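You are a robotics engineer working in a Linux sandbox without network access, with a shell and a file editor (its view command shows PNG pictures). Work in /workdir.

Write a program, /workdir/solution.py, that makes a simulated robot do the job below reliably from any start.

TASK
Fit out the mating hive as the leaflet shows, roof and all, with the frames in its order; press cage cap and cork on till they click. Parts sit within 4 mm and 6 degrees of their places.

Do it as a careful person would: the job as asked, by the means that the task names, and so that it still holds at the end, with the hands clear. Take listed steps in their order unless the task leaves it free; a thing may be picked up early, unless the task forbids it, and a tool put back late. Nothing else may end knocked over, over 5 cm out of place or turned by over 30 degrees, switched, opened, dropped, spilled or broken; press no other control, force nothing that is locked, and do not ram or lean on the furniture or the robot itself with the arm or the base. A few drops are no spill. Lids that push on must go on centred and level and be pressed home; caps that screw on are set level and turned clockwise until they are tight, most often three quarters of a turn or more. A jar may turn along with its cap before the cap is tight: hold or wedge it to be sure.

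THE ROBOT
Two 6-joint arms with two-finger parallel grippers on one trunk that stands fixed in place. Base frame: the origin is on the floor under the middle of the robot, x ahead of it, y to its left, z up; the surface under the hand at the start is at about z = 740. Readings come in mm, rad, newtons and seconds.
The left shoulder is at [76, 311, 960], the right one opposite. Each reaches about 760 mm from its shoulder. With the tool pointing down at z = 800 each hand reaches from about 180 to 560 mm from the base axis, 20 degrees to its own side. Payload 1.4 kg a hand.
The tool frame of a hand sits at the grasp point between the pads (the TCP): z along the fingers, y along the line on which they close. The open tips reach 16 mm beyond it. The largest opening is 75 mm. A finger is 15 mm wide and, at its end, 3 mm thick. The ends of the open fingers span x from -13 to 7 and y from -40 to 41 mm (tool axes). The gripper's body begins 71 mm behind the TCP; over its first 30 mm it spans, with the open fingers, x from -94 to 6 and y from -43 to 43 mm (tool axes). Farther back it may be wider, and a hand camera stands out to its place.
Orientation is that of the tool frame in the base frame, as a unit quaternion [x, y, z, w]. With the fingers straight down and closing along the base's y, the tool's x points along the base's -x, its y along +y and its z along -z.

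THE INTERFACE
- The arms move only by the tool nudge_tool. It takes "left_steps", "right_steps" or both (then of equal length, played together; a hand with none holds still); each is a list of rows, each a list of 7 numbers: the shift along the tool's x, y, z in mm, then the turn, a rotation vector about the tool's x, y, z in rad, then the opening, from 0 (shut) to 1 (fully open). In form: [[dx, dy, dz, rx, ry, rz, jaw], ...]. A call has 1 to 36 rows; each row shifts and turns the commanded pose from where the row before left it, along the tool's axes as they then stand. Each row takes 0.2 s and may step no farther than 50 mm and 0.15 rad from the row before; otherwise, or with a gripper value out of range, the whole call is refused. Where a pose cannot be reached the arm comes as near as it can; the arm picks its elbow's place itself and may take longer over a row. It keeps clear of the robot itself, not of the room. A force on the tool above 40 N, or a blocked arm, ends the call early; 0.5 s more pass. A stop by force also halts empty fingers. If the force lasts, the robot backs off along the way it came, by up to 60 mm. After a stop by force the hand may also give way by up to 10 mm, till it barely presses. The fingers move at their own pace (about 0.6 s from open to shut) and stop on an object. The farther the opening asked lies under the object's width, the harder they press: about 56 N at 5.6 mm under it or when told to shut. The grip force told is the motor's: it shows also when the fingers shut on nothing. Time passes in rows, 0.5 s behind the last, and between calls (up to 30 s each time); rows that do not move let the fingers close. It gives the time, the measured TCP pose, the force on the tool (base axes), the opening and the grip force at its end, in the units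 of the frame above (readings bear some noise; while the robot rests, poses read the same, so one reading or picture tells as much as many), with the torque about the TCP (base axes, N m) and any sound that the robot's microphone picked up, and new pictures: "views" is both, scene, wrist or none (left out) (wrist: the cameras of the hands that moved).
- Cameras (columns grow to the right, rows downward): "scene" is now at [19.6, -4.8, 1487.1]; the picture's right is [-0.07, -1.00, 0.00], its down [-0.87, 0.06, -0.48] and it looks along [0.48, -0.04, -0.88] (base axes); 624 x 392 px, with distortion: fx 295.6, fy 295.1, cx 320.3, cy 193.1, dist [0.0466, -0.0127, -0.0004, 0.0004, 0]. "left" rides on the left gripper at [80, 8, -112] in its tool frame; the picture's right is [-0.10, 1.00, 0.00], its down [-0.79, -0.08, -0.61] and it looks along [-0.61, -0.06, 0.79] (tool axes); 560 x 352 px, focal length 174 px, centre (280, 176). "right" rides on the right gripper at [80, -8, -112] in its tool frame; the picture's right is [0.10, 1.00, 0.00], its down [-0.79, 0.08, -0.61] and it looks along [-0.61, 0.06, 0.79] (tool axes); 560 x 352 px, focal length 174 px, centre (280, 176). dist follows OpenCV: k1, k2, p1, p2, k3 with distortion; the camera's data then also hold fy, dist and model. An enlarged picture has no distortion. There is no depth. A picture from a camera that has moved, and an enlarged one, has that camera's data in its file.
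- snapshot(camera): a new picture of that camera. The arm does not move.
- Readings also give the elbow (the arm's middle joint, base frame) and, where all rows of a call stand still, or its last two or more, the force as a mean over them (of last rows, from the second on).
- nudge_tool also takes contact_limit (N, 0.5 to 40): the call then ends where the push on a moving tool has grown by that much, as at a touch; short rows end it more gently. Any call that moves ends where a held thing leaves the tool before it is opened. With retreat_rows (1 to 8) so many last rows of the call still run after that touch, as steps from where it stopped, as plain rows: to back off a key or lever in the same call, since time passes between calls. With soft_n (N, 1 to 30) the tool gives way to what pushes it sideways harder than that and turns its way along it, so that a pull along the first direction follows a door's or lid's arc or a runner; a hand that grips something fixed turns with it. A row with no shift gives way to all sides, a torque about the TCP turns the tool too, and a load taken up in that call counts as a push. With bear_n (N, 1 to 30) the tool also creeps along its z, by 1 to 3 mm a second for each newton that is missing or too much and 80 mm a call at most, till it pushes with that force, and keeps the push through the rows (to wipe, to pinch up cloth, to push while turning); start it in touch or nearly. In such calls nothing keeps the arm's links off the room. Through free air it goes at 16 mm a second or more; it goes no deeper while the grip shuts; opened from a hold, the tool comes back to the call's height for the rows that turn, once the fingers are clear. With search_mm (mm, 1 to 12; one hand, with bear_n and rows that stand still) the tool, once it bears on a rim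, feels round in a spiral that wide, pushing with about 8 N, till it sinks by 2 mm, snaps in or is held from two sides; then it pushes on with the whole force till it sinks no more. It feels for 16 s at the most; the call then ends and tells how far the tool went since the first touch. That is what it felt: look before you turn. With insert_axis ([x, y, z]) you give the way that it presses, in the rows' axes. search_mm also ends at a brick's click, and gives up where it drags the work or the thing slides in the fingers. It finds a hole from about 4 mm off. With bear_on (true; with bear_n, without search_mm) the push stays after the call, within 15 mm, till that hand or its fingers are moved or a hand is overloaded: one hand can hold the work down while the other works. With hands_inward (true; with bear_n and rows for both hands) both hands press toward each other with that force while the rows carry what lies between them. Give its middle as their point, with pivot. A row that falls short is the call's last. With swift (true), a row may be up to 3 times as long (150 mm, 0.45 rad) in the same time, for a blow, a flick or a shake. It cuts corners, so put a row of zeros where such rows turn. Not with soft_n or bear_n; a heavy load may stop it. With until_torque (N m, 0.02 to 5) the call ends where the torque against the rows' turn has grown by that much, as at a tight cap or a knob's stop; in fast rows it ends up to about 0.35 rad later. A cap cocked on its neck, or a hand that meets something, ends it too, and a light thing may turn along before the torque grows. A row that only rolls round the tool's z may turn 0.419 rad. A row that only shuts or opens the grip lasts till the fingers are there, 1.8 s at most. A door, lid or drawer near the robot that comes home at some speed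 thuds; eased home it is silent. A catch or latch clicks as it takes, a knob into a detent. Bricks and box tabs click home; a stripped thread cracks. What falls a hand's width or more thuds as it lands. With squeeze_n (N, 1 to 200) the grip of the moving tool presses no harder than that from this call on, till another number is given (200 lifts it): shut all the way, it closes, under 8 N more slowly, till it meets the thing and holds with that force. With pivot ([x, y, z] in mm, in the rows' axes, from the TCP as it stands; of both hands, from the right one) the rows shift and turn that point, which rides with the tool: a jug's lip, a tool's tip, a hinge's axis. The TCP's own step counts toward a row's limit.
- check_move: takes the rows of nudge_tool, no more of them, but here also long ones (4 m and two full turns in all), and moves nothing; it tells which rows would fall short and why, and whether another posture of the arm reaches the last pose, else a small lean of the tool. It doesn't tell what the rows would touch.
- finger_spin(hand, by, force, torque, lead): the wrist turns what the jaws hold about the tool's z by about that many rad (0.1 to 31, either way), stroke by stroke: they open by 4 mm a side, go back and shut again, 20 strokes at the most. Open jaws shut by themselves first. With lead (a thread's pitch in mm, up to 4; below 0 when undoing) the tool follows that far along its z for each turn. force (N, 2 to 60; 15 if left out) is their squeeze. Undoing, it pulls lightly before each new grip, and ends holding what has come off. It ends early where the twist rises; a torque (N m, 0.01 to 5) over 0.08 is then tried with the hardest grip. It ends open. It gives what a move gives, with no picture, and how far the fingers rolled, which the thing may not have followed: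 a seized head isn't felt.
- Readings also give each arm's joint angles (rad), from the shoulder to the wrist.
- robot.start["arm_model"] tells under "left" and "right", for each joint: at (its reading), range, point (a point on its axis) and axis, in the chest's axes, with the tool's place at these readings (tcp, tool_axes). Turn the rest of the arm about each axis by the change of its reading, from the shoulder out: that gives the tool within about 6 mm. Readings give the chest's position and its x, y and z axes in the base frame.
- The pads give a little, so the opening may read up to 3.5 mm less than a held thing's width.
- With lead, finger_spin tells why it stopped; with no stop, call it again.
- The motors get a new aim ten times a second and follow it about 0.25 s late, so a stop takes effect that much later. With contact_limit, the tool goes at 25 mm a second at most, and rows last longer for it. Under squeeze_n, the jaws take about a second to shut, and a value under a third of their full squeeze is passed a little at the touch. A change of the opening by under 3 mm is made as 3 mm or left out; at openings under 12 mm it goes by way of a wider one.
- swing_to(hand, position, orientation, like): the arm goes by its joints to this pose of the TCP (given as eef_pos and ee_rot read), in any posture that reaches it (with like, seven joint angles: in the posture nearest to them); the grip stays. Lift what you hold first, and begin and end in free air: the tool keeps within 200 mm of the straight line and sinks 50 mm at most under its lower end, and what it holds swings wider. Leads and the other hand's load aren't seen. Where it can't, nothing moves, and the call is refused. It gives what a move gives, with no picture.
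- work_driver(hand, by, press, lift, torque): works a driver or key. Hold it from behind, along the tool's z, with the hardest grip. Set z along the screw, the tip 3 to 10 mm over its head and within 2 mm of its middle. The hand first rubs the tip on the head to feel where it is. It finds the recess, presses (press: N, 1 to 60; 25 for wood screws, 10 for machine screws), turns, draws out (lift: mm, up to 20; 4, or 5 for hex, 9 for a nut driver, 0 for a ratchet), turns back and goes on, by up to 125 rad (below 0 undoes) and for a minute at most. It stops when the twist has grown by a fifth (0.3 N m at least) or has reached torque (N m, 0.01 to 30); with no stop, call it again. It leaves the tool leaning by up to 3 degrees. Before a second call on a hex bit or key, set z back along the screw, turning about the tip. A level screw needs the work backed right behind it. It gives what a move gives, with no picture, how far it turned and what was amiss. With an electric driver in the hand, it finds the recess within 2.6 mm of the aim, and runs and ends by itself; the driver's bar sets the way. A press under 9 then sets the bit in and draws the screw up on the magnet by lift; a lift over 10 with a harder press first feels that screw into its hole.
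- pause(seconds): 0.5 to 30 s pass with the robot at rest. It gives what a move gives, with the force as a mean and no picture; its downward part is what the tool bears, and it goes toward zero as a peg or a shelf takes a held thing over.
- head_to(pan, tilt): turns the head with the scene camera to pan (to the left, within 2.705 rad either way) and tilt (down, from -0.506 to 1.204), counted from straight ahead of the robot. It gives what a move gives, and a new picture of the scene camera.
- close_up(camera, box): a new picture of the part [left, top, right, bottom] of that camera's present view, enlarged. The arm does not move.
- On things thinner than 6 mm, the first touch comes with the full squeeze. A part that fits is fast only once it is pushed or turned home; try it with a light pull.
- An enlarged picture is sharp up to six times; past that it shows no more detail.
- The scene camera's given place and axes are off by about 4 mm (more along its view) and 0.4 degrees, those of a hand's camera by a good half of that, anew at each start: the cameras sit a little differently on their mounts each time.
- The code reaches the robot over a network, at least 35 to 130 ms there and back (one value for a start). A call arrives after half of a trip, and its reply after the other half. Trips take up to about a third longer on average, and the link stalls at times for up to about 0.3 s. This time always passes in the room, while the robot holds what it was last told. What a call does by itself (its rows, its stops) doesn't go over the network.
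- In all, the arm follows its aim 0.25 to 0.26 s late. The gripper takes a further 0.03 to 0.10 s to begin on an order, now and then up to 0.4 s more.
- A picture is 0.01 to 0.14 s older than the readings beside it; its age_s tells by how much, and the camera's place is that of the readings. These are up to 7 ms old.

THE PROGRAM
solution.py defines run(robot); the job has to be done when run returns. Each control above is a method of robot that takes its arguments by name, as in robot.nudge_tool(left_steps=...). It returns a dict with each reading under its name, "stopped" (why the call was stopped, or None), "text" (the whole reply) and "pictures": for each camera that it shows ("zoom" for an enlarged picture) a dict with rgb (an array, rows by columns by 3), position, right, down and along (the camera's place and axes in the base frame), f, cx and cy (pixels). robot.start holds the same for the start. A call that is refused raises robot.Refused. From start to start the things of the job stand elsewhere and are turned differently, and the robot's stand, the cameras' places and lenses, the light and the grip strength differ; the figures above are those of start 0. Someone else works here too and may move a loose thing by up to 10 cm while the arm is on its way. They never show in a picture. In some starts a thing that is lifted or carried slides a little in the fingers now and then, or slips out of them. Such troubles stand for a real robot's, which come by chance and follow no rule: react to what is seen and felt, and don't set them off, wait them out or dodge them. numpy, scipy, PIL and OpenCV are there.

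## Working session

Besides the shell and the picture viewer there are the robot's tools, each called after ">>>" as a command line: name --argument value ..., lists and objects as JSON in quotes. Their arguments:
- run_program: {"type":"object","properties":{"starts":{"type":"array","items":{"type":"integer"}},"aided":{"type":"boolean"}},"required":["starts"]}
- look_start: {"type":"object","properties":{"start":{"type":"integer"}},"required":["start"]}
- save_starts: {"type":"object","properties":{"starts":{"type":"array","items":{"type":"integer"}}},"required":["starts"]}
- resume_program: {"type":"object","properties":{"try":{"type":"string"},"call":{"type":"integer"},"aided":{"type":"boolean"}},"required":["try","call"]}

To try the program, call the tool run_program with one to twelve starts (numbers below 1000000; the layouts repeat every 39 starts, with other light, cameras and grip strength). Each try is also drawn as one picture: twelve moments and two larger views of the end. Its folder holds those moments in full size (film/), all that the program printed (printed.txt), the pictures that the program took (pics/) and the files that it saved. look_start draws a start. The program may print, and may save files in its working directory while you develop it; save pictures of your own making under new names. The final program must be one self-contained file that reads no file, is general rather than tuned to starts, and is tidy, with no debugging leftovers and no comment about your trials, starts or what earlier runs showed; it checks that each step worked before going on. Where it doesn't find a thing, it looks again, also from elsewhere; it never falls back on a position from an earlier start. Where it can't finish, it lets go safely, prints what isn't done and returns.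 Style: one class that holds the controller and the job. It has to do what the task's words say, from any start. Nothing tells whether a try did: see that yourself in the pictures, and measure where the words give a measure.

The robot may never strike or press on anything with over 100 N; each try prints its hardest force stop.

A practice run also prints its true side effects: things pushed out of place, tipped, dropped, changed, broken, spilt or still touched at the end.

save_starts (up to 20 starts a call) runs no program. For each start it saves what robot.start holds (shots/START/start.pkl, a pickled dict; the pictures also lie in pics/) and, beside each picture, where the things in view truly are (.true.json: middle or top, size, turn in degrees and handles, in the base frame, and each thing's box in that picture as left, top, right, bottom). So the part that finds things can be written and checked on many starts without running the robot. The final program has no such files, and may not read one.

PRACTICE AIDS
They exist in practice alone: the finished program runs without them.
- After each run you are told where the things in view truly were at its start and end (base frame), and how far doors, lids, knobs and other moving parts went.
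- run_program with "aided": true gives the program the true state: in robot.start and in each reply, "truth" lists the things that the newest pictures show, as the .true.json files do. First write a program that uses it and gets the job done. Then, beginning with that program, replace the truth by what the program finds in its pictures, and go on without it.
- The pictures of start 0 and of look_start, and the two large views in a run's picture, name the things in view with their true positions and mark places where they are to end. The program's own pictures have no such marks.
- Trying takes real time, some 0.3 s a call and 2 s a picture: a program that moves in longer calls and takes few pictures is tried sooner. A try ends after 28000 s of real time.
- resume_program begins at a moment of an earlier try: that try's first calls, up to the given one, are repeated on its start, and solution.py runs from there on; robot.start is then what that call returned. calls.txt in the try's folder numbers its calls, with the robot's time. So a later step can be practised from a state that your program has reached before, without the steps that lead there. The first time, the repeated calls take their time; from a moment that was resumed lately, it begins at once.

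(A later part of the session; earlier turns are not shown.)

```bash
cd /workdir && cat src/75_handle.py src/77_slide.py src/78_job.py src/79_run.py dev/hooks.py tools/mock.py
```

```text
    # ------------------------------------------------------------ taking and putting

    def pinch(self, thing, move):
        """Brings the fingers round a thing and shuts them."""
        arm = self.arms[move.hand]
        self.travel(arm, thing.at @ move.tool @ BACKING[-1], move.openings[0])
        self.sight(arm, thing)
        weights = miss_weights((thing.at @ move.tool)[:3, 2], 0.7, 25)
        self.glide(arm, [thing.at @ move.tool @ BACKING[2]])
        self.settle(arm, thing.at @ move.tool @ BACKING[2], 8 * Z, weights, 2.5, 2)
        self.sight(arm, thing, focus=around(thing.at @ move.tool, 45))
        goal = thing.at @ move.tool
        self.settle(arm, goal @ BACKING[2], 8 * Z, weights, 1.6, 4)
        for target in (goal @ BACKING[1], goal):
            self.glide(arm, [target], 6, no_loads)
            if (inverse(target) @ tool_of(arm))[2, 3] < -7:
                raise RuntimeError(f"the fingers met something by the {thing.name}")
        self.settle(arm, goal, 8 * Z, weights, 1.6, 3)
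        self.set_jaws(arm, 0)
        if abs(arm.opening - move.width + 1) > min(3.5, move.width / 2 + 0.5):
            raise RuntimeError(f"the {thing.name} isn't between the fingers")
        return arm

    def take(self, thing, move):
        """Grasps a thing and lifts it clear."""
        arm = self.pinch(thing, move)
        off = inverse(tool_of(arm)) @ thing.at @ move.tool
        for rider in self.riders(thing):
            rider.base = None
        arm.held, arm.width, arm.origin, arm.way_out = thing, arm.opening, move, []
        arm.grip = arm.first_grip = pose(off[:3, 3] * [1, 0, 1], turn_of(off) * Y) @ inverse(move.tool)
        if len(move.leave) > 1:
            self.glide(arm, pose(move.leave[1:, :3, 3] - move.leave[0, :3, 3]) @ tool_of(arm))
        return arm

    def let_go(self, arm, opening):
        """Opens the fingers and draws them back."""
        self.relax(arm)
        arm.held = None
        self.set_jaws(arm, opening)
        arm.sag = np.zeros(6)
        back = tool_of(arm) @ BACKING
        self.glide(arm, back[np.minimum.accumulate(solve(arm.hand, back)[1] > -0.03) | [True, False, False, False]])

    def feed(self, arm, at, point):
        """Brings the held thing to a pose in short strides; tells whether a point of it got there unhindered."""
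        goal, point = at @ inverse(arm.grip), carry(arm.grip, point)
        way = carry(goal, point) - carry(tool_of(arm), point)
        count = int(np.linalg.norm(way) / 14) + 1
        for left in np.arange(count)[::-1] / count:
            target = pose(-left * way) @ goal
            self.glide(arm, [target], 5, no_loads)
            if (carry(target, point) - carry(tool_of(arm), point)) @ unit(way) > 5.5:
                return False
        return True

    def press(self, arm, force, till_click):
        """Pushes with the fingers, harder and harder up to a force."""
        for newtons in np.arange(np.linalg.norm(force), 0, -7)[::-1]:
            if till_click and clicked(self.heard):
                break
            wrench = wrench_at(tool_of(arm)[:3, 3], newtons * unit(force))
            aim = arm.q + arm.sag + give(arm.hand, arm.q + offsets_of(arm), wrench)
            self.nudge(arm, [(arm.aim + aim) / 2, aim, aim])

    def set_down(self, arm, way, opening):
        """Puts the held thing on the table."""
        thing = arm.held
        self.travel(arm, way[-1] @ inverse(arm.grip))
        self.look(arm)
        self.glide(arm, [way[1] @ inverse(arm.grip)], 8)
        self.settle(arm, way[1] @ inverse(arm.grip), carry(arm.grip, thing.shape.middle), miss_weights(Z, 0.5, 60), 2, 3)
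        self.feed(arm, pose(-2.5 * Z) @ way[0], thing.shape.middle)
        self.let_go(arm, opening)
        thing.at = pose((middle_of(thing) - carry(way[0], thing.shape.middle)) * [1, 1, 0]) @ way[0]
        self.sight(arm, thing)

    def insert(self, arm, part, way, gates, engaged):
        """Brings the held part in along its way (in its base's axes); where it catches, it is drawn back and aimed anew."""
        thing, base = arm.held, self.things[part.base]
        inward = unit(way[0, :3, 3] - way[1, :3, 3])
        aside = np.array([X, np.cross(inward, X)])
        weights = miss_weights(base.at[:3, :3] @ inward, 0.35, max(np.linalg.norm(thing.shape.half[:2]), 25))
        covers = np.linalg.norm(thing.shape.half) > 120

        def line_up(at, point, within):
            """Looks and corrects till a point of the part stays where a pose in the base's axes wants it."""
            for turn in range(4):
                miss = correction(arm, base.at @ at @ inverse(arm.grip), carry(arm.grip, point), weights)[0]
                if turn and miss < 1.3 * within:
                    break
                self.settle(arm, base.at @ at @ inverse(arm.grip), carry(arm.grip, point), weights, within if turn else 2.5)
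                if turn < 3:
                    self.look(arm, np.r_[corners_of(thing), around(thing.at @ pose(point), 40)], unsure=base, with_head=covers)

        self.heard, arm.way_out = "", base.at @ way
        for gate in sorted(gates, reverse=True):
            point, beyond = gates[gate], max([other for other in gates if other < gate], default=0)
            for attempt in range(8):
                dither = pose(1.1 * attempt ** 0.5 * np.array([np.cos(2.4 * attempt), np.sin(2.4 * attempt)]) @ aside)
                if attempt or not engaged:
                    self.glide(arm, [base.at @ dither @ way[gate] @ inverse(arm.grip)], 8, no_loads)
                    line_up(dither @ way[gate], point, 1.6 if covers or beyond else 1.0)
                else:
                    squared = base.at @ way[0]
                    squared[:3, 3] += carry(thing.at, point) - carry(squared, point)
                    self.glide(arm, [squared @ inverse(arm.grip)], 4, no_loads)
                if self.feed(arm, base.at @ (way[beyond] if beyond else pose(1.5 * inward) @ dither @ way[0]), point):
                    break
            else:
                raise RuntimeError(f"the {thing.name} doesn't go in")
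        if np.allclose(way[0, :3, 3], part.seat[:3, 3], atol=1):
            self.press(arm, base.at[:3, :3] @ inward * part.push, part.push == CLICKING_PUSH)
        if clicked(self.heard):
            self.clicked.add(part.name)

    # ------------------------------------------------------------ sliding

    def drag(self, thing, route):
        """Pinches a thing and slides it along as much of a route as one hold allows."""
        stroke = choose_stroke(thing.kind, route, self.obstacles(thing))
        if not stroke:
            raise RuntimeError(f"no hand can slide the {thing.name}")
        arm = self.pinch(thing, stroke)
        grip = inverse(tool_of(arm)) @ thing.at
        try:
            self.glide(arm, stroke.join[1:] @ inverse(grip), 8,
                       lambda tools: drag_loads(thing.kind, tools @ grip, carry(tools, 10 * Z)))
        finally:
            at = tool_of(arm) @ grip
            self.shift(thing, pose((*at[:2, 3], TABLE), heading(at) * Z))
        self.let_go(arm, stroke.openings[1])
        self.sight(arm, thing)

    def shove(self, thing, stroke):
        """Moves a thing with a stroke of the shut fingers."""
        arm, way = self.arms[stroke.hand], inverse(thing.at) @ stroke.way
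        change = inverse(thing.at) @ stroke.end
        self.travel(arm, stroke.way[0] @ BACKING[-1], 0)
        self.sight(arm, thing)
        way = thing.at @ way
        direction = unit(way[-1, :3, 3] - way[0, :3, 3])
        self.glide(arm, [way[0] @ BACKING[1]], 8)
        self.settle(arm, way[0] @ BACKING[1], 12 * Z, miss_weights(Z, 1, 15), 2, 3)
        self.glide(arm, way[:1], 6, no_loads)
        force = RUBS.get(thing.kind, 0.4) * (direction - 0.4 * Z)
        self.glide(arm, way[1:], 6, lambda tools: wrench_at(carry(tools, 10 * Z), force))
        start, thing.at = thing.at, thing.at @ change
        self.glide(arm, pose(-5 * direction) @ way[-1] @ BACKING[[1, 3]])
        result = self.look(arm, unsure=thing, guesses=between(start, thing.at, [0.75, 0.5, 0]))
        if support(result, thing) < WELL_BORNE + 0.15:
            self.refind(thing, result.views, 70)

    # ------------------------------------------------------------ the job

    def stops_for(self, thing, kept_clear=()):
        """Ways to set a thing down that leave the floor before the entrance free."""
        apron = body("apron", self.things["box"].at)
        return free_stops(thing.kind, self.obstacles(thing), [apron, *kept_clear], self.ground)

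    def plan(self, thing, goals, ignored=()):
        obstacles = self.obstacles(thing, *ignored)
        return choose_moves(grasps_of(thing.kind), lifting_way(thing.kind, thing.at, obstacles), goals,
                            partial(self.stops_for, thing), obstacles)

    def move_to_stop(self, thing, move):
        self.set_down(self.take(thing, move), move.join, move.openings[1])

    def bring_in_reach(self, thing, goal=None):
        """Shoves a thing toward where a hand can take it, best with a grasp that suits the goal; tells whether it could."""
        grasps, obstacles = grasps_of(thing.kind), self.obstacles(thing)
        useful = np.tile(np.isfinite(rough_costs(grasps, turned_about(thing))).any((0, 1)), (2, 1))
        choices = [useful]
        if goal is not None:
            balls = carry_balls(goal[0] @ grasps.tools, hand_balls("left", grasps.widths + 9))
            suited = np.isfinite(rough_costs(grasps, [goal])[0]) & (gaps(balls, obstacles).min(1) > 1)
            choices.insert(0, useful & np.repeat(suited.reshape(2, -1, grasps.alike).any(2), grasps.alike, axis=1))
        for useful in choices if thing.kind in SHOVABLE else ():
            stroke = useful.any() and choose_shove(thing, grasps, useful, obstacles, self.dice)
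            if stroke:
                self.shove(thing, stroke)
                return True
        return False

    def clear_away(self, thing, kept_clear):
        """Takes a loose thing a step toward a place where it is out of the way; tells whether it could."""
        moves = self.plan(thing, self.stops_for(thing, kept_clear))
        if moves:
            self.move_to_stop(thing, moves[0])
        return bool(moves)

    def place_box(self):
        """Turns and slides the box toward where the arms can work on it; tells whether it already stands there."""
        stand = choose_stand(self.things, self.ground)
        if not stand:
            raise RuntimeError("there is no place where the box can be fitted out")
        for thing in stand.blockers[:1]:
            if not (self.clear_away(thing, [body("box", at) for at in stand.route] + [body("apron", stand.route[-1])])
                    or self.bring_in_reach(thing)):
                raise RuntimeError(f"the {thing.name} is in the box's way")
            return False
        if len(stand.route) > 1:
            self.drag(self.things["box"], smoothed(stand.route))
        return len(stand.route) == 1

    def make_room(self, thing, goal):
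        """Clears away a loose thing that keeps the hand from a part or its seat; tells whether it could."""
        ends = np.array([[*middle_of(thing), 0], [*goal[-1, :3, 3], 0]])
        loose = [other for other in self.obstacles(thing) if other.kind in CLEARING and not other.base]
        loose = sorted((other for other in loose if gaps(ends, [other], 200.0).min() < 200),
                       key=lambda other: CLEARING[other.kind])
        moves = self.plan(thing, [goal], loose)
        if not moves:
            return False
        for other in loose[::-1]:
            fewer = [kept for kept in loose if kept is not other]
            without = self.plan(thing, [goal], fewer)
            loose, moves = (fewer, without) if without else (loose, moves)
        hands = [body("hand", way[k] @ move.tool) for move in moves for way in (move.leave, move.join) for k in (0, -1)]
        return any(self.clear_away(other, hands) for other in loose)

    def is_fitted(self, part):
        thing = self.things[part.name]
        shift, turn = off_seat(part.kind, thing.at, self.things[part.base].at @ part.seat)
        return (np.linalg.norm(shift[:2]) < 3.2 and abs(shift[2]) < 4.5 and np.linalg.norm(turn) < 5 * DEG
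                and (part.push < CLICKING_PUSH or part.name in self.clicked))

    def fit_part(self, part):
        """Takes a part a step toward its seat; tells whether it is there."""
        thing, base = self.things[part.name], self.things[part.base]
        seat, gate = base.at @ part.seat, min(part.gates)
        engaged = np.linalg.norm(off_seat(part.kind, thing.at, seat)[0]) < np.linalg.norm(part.way[gate, :3, 3] - part.seat[:3, 3]) + 8
        if engaged:
            way, gates = np.array([part.seat, pose(part.way[gate, :3, 3])]), {1: part.gates[gate]}
            moves = choose_moves(grasps_of(part.kind), thing.at[None], [base.at @ way], list, self.obstacles(thing))
        else:
            way, gates = part.way, part.gates
            moves = self.plan(thing, [base.at @ way])
        if not moves or len(moves) > 1:
            if moves:
                self.move_to_stop(thing, moves[0])
            elif not (self.make_room(thing, base.at @ way) or self.bring_in_reach(thing, base.at @ way)):
                raise RuntimeError(f"no hand can bring the {part.name} to its place")
            return False
        way = inverse(base.at) @ moves[0].join
        arm = self.take(thing, moves[0])
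        if not engaged:
            self.travel(arm, base.at @ way[-1] @ inverse(arm.grip))
            self.sight(arm, base, with_head=np.linalg.norm(thing.shape.half) > 120)
            self.glide(arm, base.at @ way[:max(gates):-1] @ inverse(arm.grip))
        self.insert(arm, part, way, gates, engaged)
        self.let_go(arm, moves[0].openings[1])
        return self.inspect(arm, part)

    def inspect(self, arm, part):
        """Looks at a part that has just been put; tells whether it sits right."""
        thing, base = self.things[part.name], self.things[part.base]
        seats = base.at @ part.seat @ likenesses(part.kind)
        seat = seats[np.linalg.norm(turn_of(seats @ inverse(thing.at)), axis=1).argmin()]
        result = self.look(arm, np.r_[corners_of(thing), around(seat, 30)], loose=thing, guesses=[seat],
                           with_head=np.linalg.norm(thing.shape.half) > 120)
        if support(result, thing) < 0.2:
            raise RuntimeError(f"the {part.name} doesn't show at its place")
        if not self.is_fitted(part):
            return False
        shift, turn = off_seat(part.kind, thing.at, base.at @ part.seat)
        thing.at, thing.base = base.at @ part.seat @ pose(shift * [1, 1, 0], turn * Z), part.base
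        return True

    # ------------------------------------------------------------ getting out of trouble

    def free_hand(self, arm):
        """Puts back what a hand still holds, or else opens it, and parks it."""
        if arm.parked:
            return
        self.relax(arm)
        if arm.held and arm.opening > max(arm.width - 4, 1.5) and len(arm.origin.leave) > 1:
            way, arm.way_out = arm.way_out, []
            if len(way):
                outer = way[np.linalg.norm((way - way[0])[:, :3, 3], axis=1) > np.linalg.norm((arm.held.at - way[0])[:3, 3])]
                self.glide(arm, np.r_[outer[:-1], way[-1:]] @ inverse(arm.grip), 8, no_loads)
            self.set_down(arm, arm.origin.leave, arm.origin.openings[0])
        else:
            self.let_go(arm, max(arm.jaw, arm.opening + 10))
        self.park(arm)

    def persist(self, action):
        """Repeats an action till it tells that its aim is met, recovering from troubles; tells whether it was met."""
        troubles, shaken = 0, False
        for _ in range(24):
            try:
                if shaken:
                    for arm in self.arms.values():
                        self.free_hand(arm)
                    self.survey()
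                    shaken = False
                if action():
                    return True
            except RuntimeError as trouble:
                print(f"Trouble: {trouble}.")
                troubles, shaken = troubles + 1, True
                if troubles > 7:
                    break
        return False

    def give_up(self):
        """Leaves both hands empty and clear, as far as that can be done."""
        for arm, _ in product(self.arms.values(), range(3)):
            try:
                self.free_hand(arm)
            except RuntimeError as trouble:
                print(f"Trouble: {trouble}.")

    def run(self):
        stages = [("find the parts", self.survey), ("place the box", self.place_box),
                  *[(f"fit the {part.name}", partial(self.fit_part, part)) for part in STEPS]]
        while stages and self.persist(stages[0][1]):
            stages.pop(0)
        self.give_up()
        print("Not done: " + ", ".join(name for name, _ in stages) + "." if stages else "The hive is fitted out.")


def run(robot):
    HiveFitter(robot).run()


import pickle, time, traceback, json
np.set_printoptions(precision=1,suppress=True,linewidth=200)
KIND={'hive box':'box','mouse guard':'guard','frame feeder':'feeder','feeder float':'float','queen cage':'cage','cage cap':'cap','feed cork':'cork','hive roof':'roof','frame rack':'rack'}
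def dd(A,B): return np.r_[B[:3,3]-A[:3,3],turn_of(B@inverse(A))/DEG]
class Dev(HiveFitter):
    def __init__(s,robot):
        super().__init__(robot); s.f=open('log.txt','w'); s.log=[]; s.t=0; s.n=0; s.truth={}; s.t0=time.time(); s.looks=[]
    def say(s,*a): print('%d|%.0f'%(s.n,s.t),*a,file=s.f,flush=True)
    def order(s,control,**k):
        q0={h:a.q for h,a in s.arms.items()}; r=super().order(control,**k); s.n+=1; s.t=r.get('time_s',s.t); s.reply=r
        extra=[l for l in r.get('text','').split('\n') if l and not l.startswith(('time_s','left_','right_','chest','head pan','left joints','right joints','stops so far'))]
        if r.get('stopped') or (extra and control not in('snapshot','close_up')): s.say('   !',control,r.get('stopped'),extra)
        if r.get('truth'): s.truth=r['truth']
        s.log.append((control,{h:(a.aim,a.q,a.opening,a.held and a.held.name,a.sag,a.slack,r.get(h+'_contact_force'),r.get(h+'_ft_torque')) for h,a in s.arms.items()},s.t))
        return r
    def force(s,arm): return np.array(s.reply[arm.hand+'_contact_force'])
    def true_rel(s,thing,base='box'):
        "estimate minus truth of a thing's middle, relative to the box where it is seen"
        def T(th):
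            c=[t for t in s.truth or [] if KIND.get(t['name'],t['name'])==th.kind]
            return min(c,key=lambda t:np.linalg.norm(t['centre']-carry(th.at,th.shape.middle))) if c else None
        t=T(thing)
        if not t: return ''
        e=carry(thing.at,thing.shape.middle)-t['centre']; b=s.things.get(base); tb=b and T(b); out='err%s tilt %s/%.0f'%(e,t['tilt'],np.arccos(thing.at[2,2].clip(-1,1))/DEG)
        if tb and thing is not b:
            eb=carry(b.at,b.shape.middle)-tb['centre']; loc=(np.array(t['centre'])-tb['centre'])@spin(Z,tb['yaw']*DEG)[:3,:3]+b.shape.middle-thing.shape.middle
            out+=' rel%s'%(e-eb)+(' TRUE in box %s yaw %.0f'%(loc,wrap((t['yaw']-tb['yaw'])*DEG)/DEG) if np.linalg.norm(loc[:2])<170 else '')
        return out
    def look(s,arm,unsure=(),loose=()):
        e0=eye_of(arm); g0=arm.grip if arm.held else None; pre={n:(t.kind,t.at) for n,t in s.things.items()}; pa=pickle.dumps({k:v for k,v in vars(arm).items() if k!='held'})
        v=super().look(arm,unsure,loose); ch=[t for t in [arm.held,*unsure,*loose] if t]
        s.looks.append(dict(n=s.n,pre=pre,arm=pa,held=arm.held and arm.held.name,unsure=[t.name for t in unsure],loose=[t.name for t in loose],seated=set(s.seated),at=v.at,blind=v.blind,table=v.table,post={n:(t.kind,t.at) for n,t in s.things.items()},truth=s.truth))
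        s.say('  look',arm.hand[0],dd(e0,eye_of(arm)),'' if g0 is None else 'grip%s'%dd(g0,arm.grip),' '.join('%s %.2f/%d'%(n[:4],*b) for n,b in v.borne.items()),'\n      ',' ; '.join(t.name+' '+s.true_rel(t) for t in ch))
        return v
    def settle(s,arm,goal,point,weights,within,tries=5):
        m0=correction(arm,goal,point,weights)[0]; n=s.n; super().settle(arm,goal,point,weights,within,tries)
        s.say('  settle %.1f -> %.1f in %d'%(m0,correction(arm,goal,point,weights)[0],s.n-n))
    def take(s,thing,move):
        s.say('TAKE',thing.name,move.hand,'cost %.1f'%move.cost,'open',np.array(move.openings),'tool',move.tool[:3,3],'z',(thing.at@move.tool)[:3,2]*10); super().take(thing,move); s.say('  opening',s.arms[move.hand].opening)
    def close(s):
        pickle.dump(dict(log=s.log,looks=s.looks),open('data.pkl','wb')); s.say('real %.0f'%(time.time()-s.t0))
    def from_truth(s,start):
        L=pickle.load(open('/workdir/dev/layouts.pkl','rb'))
        b=[t for t in s.robot.start['truth'] if t['name']=='hive box'][0]['centre']
        W=min(L,key=lambda W:np.linalg.norm(carry(W['box'][1],SHAPES['box'].middle)-b))
        s.things={n:body(k,at,n) for n,(k,at) in W.items()}
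        for a in s.arms.values(): s.swing(a,solve(a.hand,PARKING[a.hand])[0]); a.parked=True
def calib(d,a):
    b=d.things['box'].at[:3,3]; p=[min(b[0]-120,380),b[1]*.5+150*SIDE[a.hand],1010]
    az=np.arctan2(p[1]-300*SIDE[a.hand],p[0]-60); d.travel(a,pose(p)@spin(Z,az)@spin(Y,np.pi-.3)); d.look(a); d.look(a)
def main(robot,job):
    d=Dev(robot)
    try: job(d)
    except Exception: d.say(traceback.format_exc()); print('CRASH',traceback.format_exc()[-300:])
    finally: d.close()
"planning-only run of the whole job with ideal arms"
from data import *
import traceback
START=pickle.load(open('/workdir/shots/0/start.pkl','rb'))
class Fake: start=START
class Mock(HiveFitter):
    def __init__(s,W,verbose=False):
        super().__init__(Fake); s.things=W; s.ground=ConvexHull(np.concatenate([corners_of(t)[:,:2] for t in W.values()])).equations
        for a in s.arms.values(): a.q=a.aim=solve(a.hand,PARKING[a.hand])[0]; a.parked=True
        s.ev=[]; s.v=verbose; s.rows=0; s.nl=0; s.width=0; s.target=None
    def say(s,t):
        s.ev.append(t)
        if s.v: print('  ',t,flush=True)
    def survey(s): return True
    def relax(s,arm): pass
    def drive(s,arm,path,speed,loads=None):
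        P=paced(arm.hand,np.r_[[arm.q],path],speed); s.rows+=len(P)+4; T=forward(arm.hand,P)
        balls=np.concatenate([carry_balls(T,hand_balls(arm.hand,arm.opening)),arm_balls(arm.hand,P)[:,3:]],1)
        for o in s.obstacles(arm.held,s.target):
            g=gaps(balls,[o]).min()
            if g<-.5: s.say('HIT(%s %.0f)'%(o.name,g))
        if over_table(balls).min()<-2: s.say('HIT(table %.0f)'%over_table(balls).min())
        arm.q=arm.aim=P[-1]; arm.parked=False; arm.opening=arm.jaw if arm.jaw else arm.opening
        if arm.held: arm.held.at=tool_of(arm)@arm.grip
    def settle(s,arm,goal,point,weights,within,tries=5):
        q,r=solve(arm.hand,goal)
        if r<0: s.say('UNREACH')
        arm.q=q; s.rows+=10
        if arm.held: arm.held.at=tool_of(arm)@arm.grip
    def set_jaws(s,arm,o): arm.jaw=min(o,75); arm.opening=arm.jaw or s.width-1; s.rows+=5
    def press(s,*a): s.heard='snap'; s.rows+=20
    def look(s,arm,*a,**k): s.nl+=1; return Record(borne={n:(1,100) for n in s.things},views=[])
    def pinch(s,thing,move): s.width=move.width; s.target=thing; return super().pinch(thing,move)
    def drag(s,thing,route): s.say('drag(%s)'%thing.name[:5]); super().drag(thing,route)
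    def shove(s,thing,st): s.say('shove(%s,%s%.0f)'%(thing.name[:5],st.hand[0],st.merit)); s.target=thing; s.arms[st.hand].opening=0; super().shove(thing,st)
    def move_to_stop(s,thing,m): s.say('stop(%s,%s%.0f)'%(thing.name[:5],m.hand[0],m.cost)); super().move_to_stop(thing,m)
    def insert(s,arm,part,way,gates,engaged):
        s.say('%s:%s%.0f'%(part.name[:3],arm.hand[0],arm.origin.cost)); super().insert(arm,part,way,gates,engaged); s.eng=engaged
    def inspect(s,arm,part):
        th=s.things[part.name]; seat=s.things[part.base].at@part.seat
        if part.name!='guard' or s.eng:
            c=seat@likenesses(part.kind); th.at=c[np.linalg.norm(turn_of(c@inverse(th.at)),axis=1).argmin()]
        return super().inspect(arm,part)
    def persist(s,action):
        for _ in range(12):
            try:
                if action(): return True
            except RuntimeError as e: s.say('FAIL(%s)'%e); return False
        s.say('FAIL(loop)')
def failed(k):
    m=Mock(layouts()[k],True)
    for n,(kind,at,base) in pickle.load(open('/tmp/f/%d.pkl'%k,'rb')).items(): m.things[n].at,m.things[n].base=at,base
    return m
if __name__=='__main__':
    import io,contextlib
    for k in map(int,sys.argv[1:]):
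        t=time.time(); m=Mock(layouts()[k],not os.environ.get('QUIET'))
        try:
            with contextlib.redirect_stdout(sys.stdout if m.v else io.StringIO()): m.run()
        except Exception: m.say(traceback.format_exc())
        if any('FAIL' in e for e in m.ev):
            from top import top
            os.makedirs('/tmp/f',exist_ok=True); pickle.dump({n:(t.kind,t.at,t.base) for n,t in m.things.items()},open('/tmp/f/%d.pkl'%k,'wb'))
            cv2.imwrite('/tmp/f/%d.png'%k,top(m.things.values(),k=.42,title='%d %s'%(k,m.ev[-1][:60])))
        print(k,'%.0fs sim%.0f looks%d'%(time.time()-t,m.rows*.2,m.nl),' '.join(m.ev),flush=True)
```

```bash
cd /workdir && cat tools/data.py tools/t7.py tools/t10.py tools/lg.sh tools/looks.py tools/all.sh tools/dbg.py; cat dev/exp2.py; ls runs | tail -20
```

```text
import sys; sys.path[:0]=['/workdir/dev','/workdir/tools']
import pickle,glob,json,time,os
import hive
from hive import *
from mont import mont
np.set_printoptions(precision=2,suppress=True,linewidth=170)
KIND={'hive box':'box','mouse guard':'guard','frame feeder':'feeder','feeder float':'float','queen cage':'cage','cage cap':'cap','feed cork':'cork','hive roof':'roof','frame rack':'rack'}
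def true_body(t):
    k=KIND.get(t['name'],t['name'])
    if k not in SHAPES: return None
    S=SHAPES[k]; R=spin(Z,t['yaw']*DEG)@spin(X,t['tilt']*DEG if k=='guard' else 0)
    at=pose(t['centre'])@R@pose(-S.middle)
    if k=='leaflet': return body(k,pose(np.r_[t['centre'][:2],740])@spin(Z,t['yaw']*DEG)@pose([0,-3.5,0],[-26.8*DEG,0,0]))
    if t['tilt']==0: at[2,3]=t['foot_top_z'][0]
    elif k=='guard' and t['tilt']==60: at[2,3]-=carry(at,S.hull)[:,2].min()-740
    return body(k,at)
def true_bodies(lists):
    out=[]
    for L in lists:
        for t in L or []:
            b=true_body(t)
            if b is None: continue
            if any(o.kind==b.kind and (b.kind!='brood frame' or np.linalg.norm(o.at[:3,3]-b.at[:3,3])<15) for o in out): continue
            if any(o.kind==b.kind for o in out): b.name+=' 2'
            out.append(b)
    return out
def shots_truth(s): return [json.load(open(f))['things'] for f in glob.glob(f'/workdir/shots/{s%39}/pics/*.true.json')]
def load_pic(f):
    p={k:(np.array(v) if isinstance(v,list) else v) for k,v in json.load(open(f[:-4]+'.json')).items()}; p['rgb']=cv2.imread(f)[...,::-1].copy(); return p
SETS={int(d.split('start')[1]):d for d in sorted(glob.glob('/workdir/runs/010_*')+glob.glob('/workdir/runs/013_*'))}
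def load(s):
    d=SETS[s]; f=d+'/data.pkl'; D=pickle.load(open(f,'rb')) if os.path.exists(f) else dict(wrist=[],scene=dict(truth=[]))
    D['mosaic']=stitch([load_pic(d+'/pics/%03d_zoom.png'%k) for k in range(4,10)])
    D['bodies']=true_bodies([D['scene']['truth']]+shots_truth(s)+[w[2]['truth'] for w in D['wrist']]+[D.get('leaf',{}).get('truth')])
    return D
def read(r,h):
    return pose(r[h+'_eef_pos'],Rotation.from_quat(r[h+'_ee_rot']).as_rotvec())
def diff(A,B): return np.r_[B[:3,3]-A[:3,3],turn_of(B@inverse(A))/DEG]
def draw(v,bodies,wanted=None,k=1,col=(255,255,0),crop=None):
    im=cv2.resize(v.image[...,::-1].clip(0,255).astype(np.uint8),None,fx=k,fy=k,interpolation=cv2.INTER_CUBIC)
    if not bodies: return im
    px=(outline(v,bodies,wanted or bodies,300).pixels+0.5)*k-0.5
    for u in px.round().astype(int): im[u[1]:u[1]+1,u[0]:u[0]+1]=col
    if crop and len(px):
        lo=np.maximum(px.min(0)-crop,0).astype(int); hi=(px.max(0)+crop).astype(int); im=im[lo[1]:hi[1],lo[0]:hi[0]]
    return im
FLAT=lambda b,s=3,a=1.5:freedoms(pose(b.at[:3,3]),[s,s,0,0,0,a*DEG])
def fitted_views(s,D=None):
    D=D or load(s); HF=pickle.load(open('/workdir/dev/headfit.pkl','rb')); WF=pickle.load(open('/workdir/dev/wristfit.pkl','rb'))
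    B=[body(k,at,n) for k,n,at in HF[s][1]]; V=[view_of(D['mosaic'],HF[s][0])]; V[0].cam='scene'
    for (h,T,r),w in zip(D['wrist'],WF[s] if s!=12 else []):
        V.append(view_of(r['pictures'][h],w[3],carry_balls(w[2],hand_balls(h,75))+[0,0,0,3])); V[-1].cam=h
    for v in V: v.table=balance(v,TABLE_TONE)
    return B,V
def rays_of(v,px): return unit(np.c_[(px-v.centre)/v.f,np.ones(len(px))])@v.at[:3,:3].T

def layout(s):
    B=true_bodies(shots_truth(s)) if s not in SETS else load(s)['bodies']
    W={b.name.replace('brood frame 2','second brood frame'):b for b in B}
    for n,b in W.items(): b.name=n
    return W
def layouts():
    f='/workdir/dev/layouts.pkl'
    if not os.path.exists(f): pickle.dump([{n:(b.kind,b.at) for n,b in layout(s).items()} for s in range(39)],open(f,'wb'))
    return [{n:body(k,at,n) for n,(k,at) in L.items()} for L in pickle.load(open(f,'rb'))]
from data import *
BIG=['box','roof','crown board','leaflet','foundation frame','honey frame','brood frame','brood frame','rack','feeder','parts block']; SMALL=['cap','cork','landing board','float','cage','guard']
for s in map(int,sys.argv[1:]):
    B,V=fitted_views(s); v=V[0]; known=[]; f=SETS[s]+'/pics/003_scene.png'; wide=view_of(load_pic(f),v.at); wide.table=v.table; line=''; T=[]
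    for k in BIG+SMALL:
        t=time.time(); b=find([v]+[wide]*(k=='leaflet'),known,k); T.append(time.time()-t)
        tr=[o for o in B if o.kind==k]; e=min([mismatch(k,b.at,o.at) for o in tr]+[999]) if b else 999
        line+=' %s%s'%(k[:4],'%.0f/%.0f/%.0f'%(100*b.proof.edges,100*b.proof.colour,10*b.proof.share) if b else '-')+('' if e<3.5 or k=='leaflet' else '!%d'%e+('(%.1f)'%proof([v],B,tr[0]).share if tr else ''))
        if b and credit(b.proof)>.3: b.name+=str(len(known)); known.append(b)
    print(s,'%.0fs'%sum(T),line); cv2.imwrite('/tmp/d%d.png'%s,draw(v,known))
from data import *
for s in map(int,sys.argv[1:]):
    B,V=fitted_views(s); B=[b for b in B if b.kind!='leaflet']; wide=view_of(load_pic(SETS[s]+'/pics/003_scene.png'),V[0].at); wide.table=V[0].table
    B.append(find([V[0],wide],B,'leaflet')); line=''
    for k in ('cap','cork','landing board','float','cage','guard'):
        t=[b for b in B if b.kind==k]; line+=' |'+k[:4]
        for W in (V[:1],V[:1]+V[2:3]+V[5:6]):
            f=find(W,B,k); p=t and proof([evened(v,[b for b in B if b is not t[0]]) for v in W],B,t[0])
            line+=' %2.0f>%2.0f'%(100*credit(p) if t else -1,100*credit(f.proof) if f else 0)
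    print('%2d'%s,line)
#!/bin/bash
# condensed log: drops the lists of support of bystanders
sed -E 's/(look [lr] \[[^]]*\] *(grip\[[^]]*\])?).*/\1/' runs/$1/log.txt | awk '{ if ($0 ~ /^       /) { sub(/^ +/," "); printf "%s", $0 } else printf "\n%s", $0 }' | sed -E 's/ +/ /g; s/\[ /[/g; s/\. / /g; s/\.\]/]/g' | cut -c1-${2:-250}
from data import *
def looks_of(run):
    "recorded looks of a dev run, as views with the bodies as fitted then"
    D=pickle.load(open(f'/workdir/runs/{run}/data.pkl','rb')); files=sorted(f for f in glob.glob(f'/workdir/runs/{run}/pics/*.png') if not os.path.basename(f).startswith('000') and ('left' in f or 'right' in f))
    out=[]
    for L,f in zip(D['looks'],files):
        v=view_of(load_pic(f),L['at']); v.blind=L['blind']; v.table=L['table']; v.L=L; v.file=f
        v.bodies={n:body(k,at,n) for n,(k,at) in L['post'].items()}; out.append(v)
    return out
if __name__=='__main__':
    ims=[]
    for a in sys.argv[2:]:
        run,ns=a.split(':'); V={v.L['n']:v for v in looks_of(run)}
        for n in ns.split(','):
            v=V[int(n)]; B=list(v.bodies.values()); k=int(sys.argv[1])
            ims.append(draw(v,B,k=k)[(150-330//k)*k:(150+110//k+30)*k,(272-330//k)*k:(272+330//k)*k])
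    mont(ims,'/tmp/m.png',2)
#!/bin/bash
# all.sh script out starts...
export OMP_NUM_THREADS=1; s=$1; o=$2; shift 2; rm -f $o
echo "$@" | tr ' ' '\n' | xargs -P 2 -I{} sh -c "QUIET=1 python3 /workdir/tools/$s {} >> $o 2>&1"
sort -n $o -o $o
from mock import *
from top import top
m=Mock(layouts()[int(sys.argv[1])],True)
fp=hive.find_path
def fp2(hand,start,end,cl,d):
    r=fp(hand,start,end,cl,d)
    if r is None:
        print('ends',cl(np.array([start,end])),start,end,forward(hand,start)[:3,3],forward(hand,end)[:3,3]); a=m.arms[hand]
        own=hand_balls(hand,a.opening)
        if a.held: own=np.r_[own,carry_balls(a.grip,filling(a.held.kind))]
        B=[np.r_[carry_balls(forward(hand,q),own),arm_balls(hand,q)[3:]] for q in (start,end)]
        for b in B: print({o.name:round(float(gaps(b,[o]).min())) for o in m.obstacles(a.held) if gaps(b,[o]).min()<40},over_table(b),off_robot(b))
        cv2.imwrite('/workdir/view/top.png',top(m.things.values(),balls=B))
    return r
hive.find_path=fp2
m.run()
def bear(d,a,axis,n,rows=3,**k):
    t0=tool_of(a); ax=(forward(a.hand,a.aim)[:3,:3].T@axis).tolist()
    r=d.order('nudge_tool',**{a.hand+'_steps':[[0,0,0,0,0,0,a.jaw/75]]*rows},bear_n=n,insert_axis=ax,**k)
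    d.say('  bear',n,k,dd(t0,tool_of(a)),'F',d.force(a),'open',a.opening)
    return r
def put2(d,thing,move,base,gates):
    arm,way=d.arms[move.hand],inverse(base.at)@move.join
    def tool_for(h): return base.at@pose(h*Z)@way[0]@inverse(arm.grip)
    weights=miss_weights(-Z,0.35,max(np.linalg.norm(thing.shape.half[:2]),25))
    d.travel(arm,base.at@way[-1]@inverse(arm.grip)); d.look(arm,unsure=[base])
    for h,pz,within in gates:
        point=carry(arm.grip,pz*Z); d.glide(arm,[tool_for(h)],8); d.settle(arm,tool_for(h),point,weights,2,3); d.look(arm)
        point=carry(arm.grip,pz*Z); d.settle(arm,tool_for(h),point,weights,within,6)
    return arm,tool_for
def job(d):
    d.from_truth(0)
    for h in HANDS:
        a=d.arms[h]; b=d.things['box'].at[:3,3]
        for p,pitch in (([b[0]-120,b[1]+150*SIDE[h],1010],.3),):
            az=np.arctan2(p[1]-300*SIDE[h],p[0]-60); d.travel(a,pose(p)@spin(Z,az)@spin(Y,np.pi-pitch)); d.look(a); d.look(a)
    for st in STEPS[8:]:
        if st.name not in d.things: continue
        th=d.things[st.name]; base=d.things[st.base]; t=time.time()
        ch=choose_moves(grasps_of(st.kind),lifting_way(th.at,30),seat_way(st,base.at),lambda:[],d.obstacles(th))
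        d.say('STEP',st.name,'plan %.1fs'%(time.time()-t))
        if not ch: d.say('no plan'); continue
        m=ch[0]
        try:
            d.take(th,m)
            gates={'crown board':[(7,0,1.2)],'cage':[(61,0,0.9)],'cork':[(15,0,0.9)],'cap':[(13,0,0.9)],'roof':[(48,0,1.5)]}[st.kind]
            a,tool_for=put2(d,th,m,base,gates); d.say('  free F',d.force(a))
            if st.kind in('crown board','roof'):
                d.glide(a,[tool_for(-2)],4,free=False)
            else:
                d.glide(a,[tool_for(gates[0][0]-6)],3,free=False); d.say('  F',d.force(a)); d.look(a)
                bear(d,a,-Z,10 if st.kind=='cage' else 28,search_mm=5); d.relax(a); d.look(a)
                if st.kind=='cage':
                    d.glide(a,[tool_for(-2)],4,free=False); d.say('  F',d.force(a)); d.look(a)
            d.let_go(a,m.openings[1]); d.look(a,loose=[th])
            d.seated.add(th.name); d.say('  RESULT',min([dd(w,th.at) for w in seat_way(st,base.at)[0]@likenesses(st.kind)],key=lambda e:abs(e[5])))
        except RuntimeError as e:
            d.say('  TROUBLE',e); a=d.arms[m.hand]; d.let_go(a,m.openings[0])
def run(robot): main(robot,job)
015_start3
016_start0
016_start20
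016_start31
016_start9
017_start14
017_start20
017_start31
017_start38
018_start12
018_start51
019_start12
020_start0
020_start27
020_start28
020_start4
021_start23
021_start27
021_start28
021_start4
```

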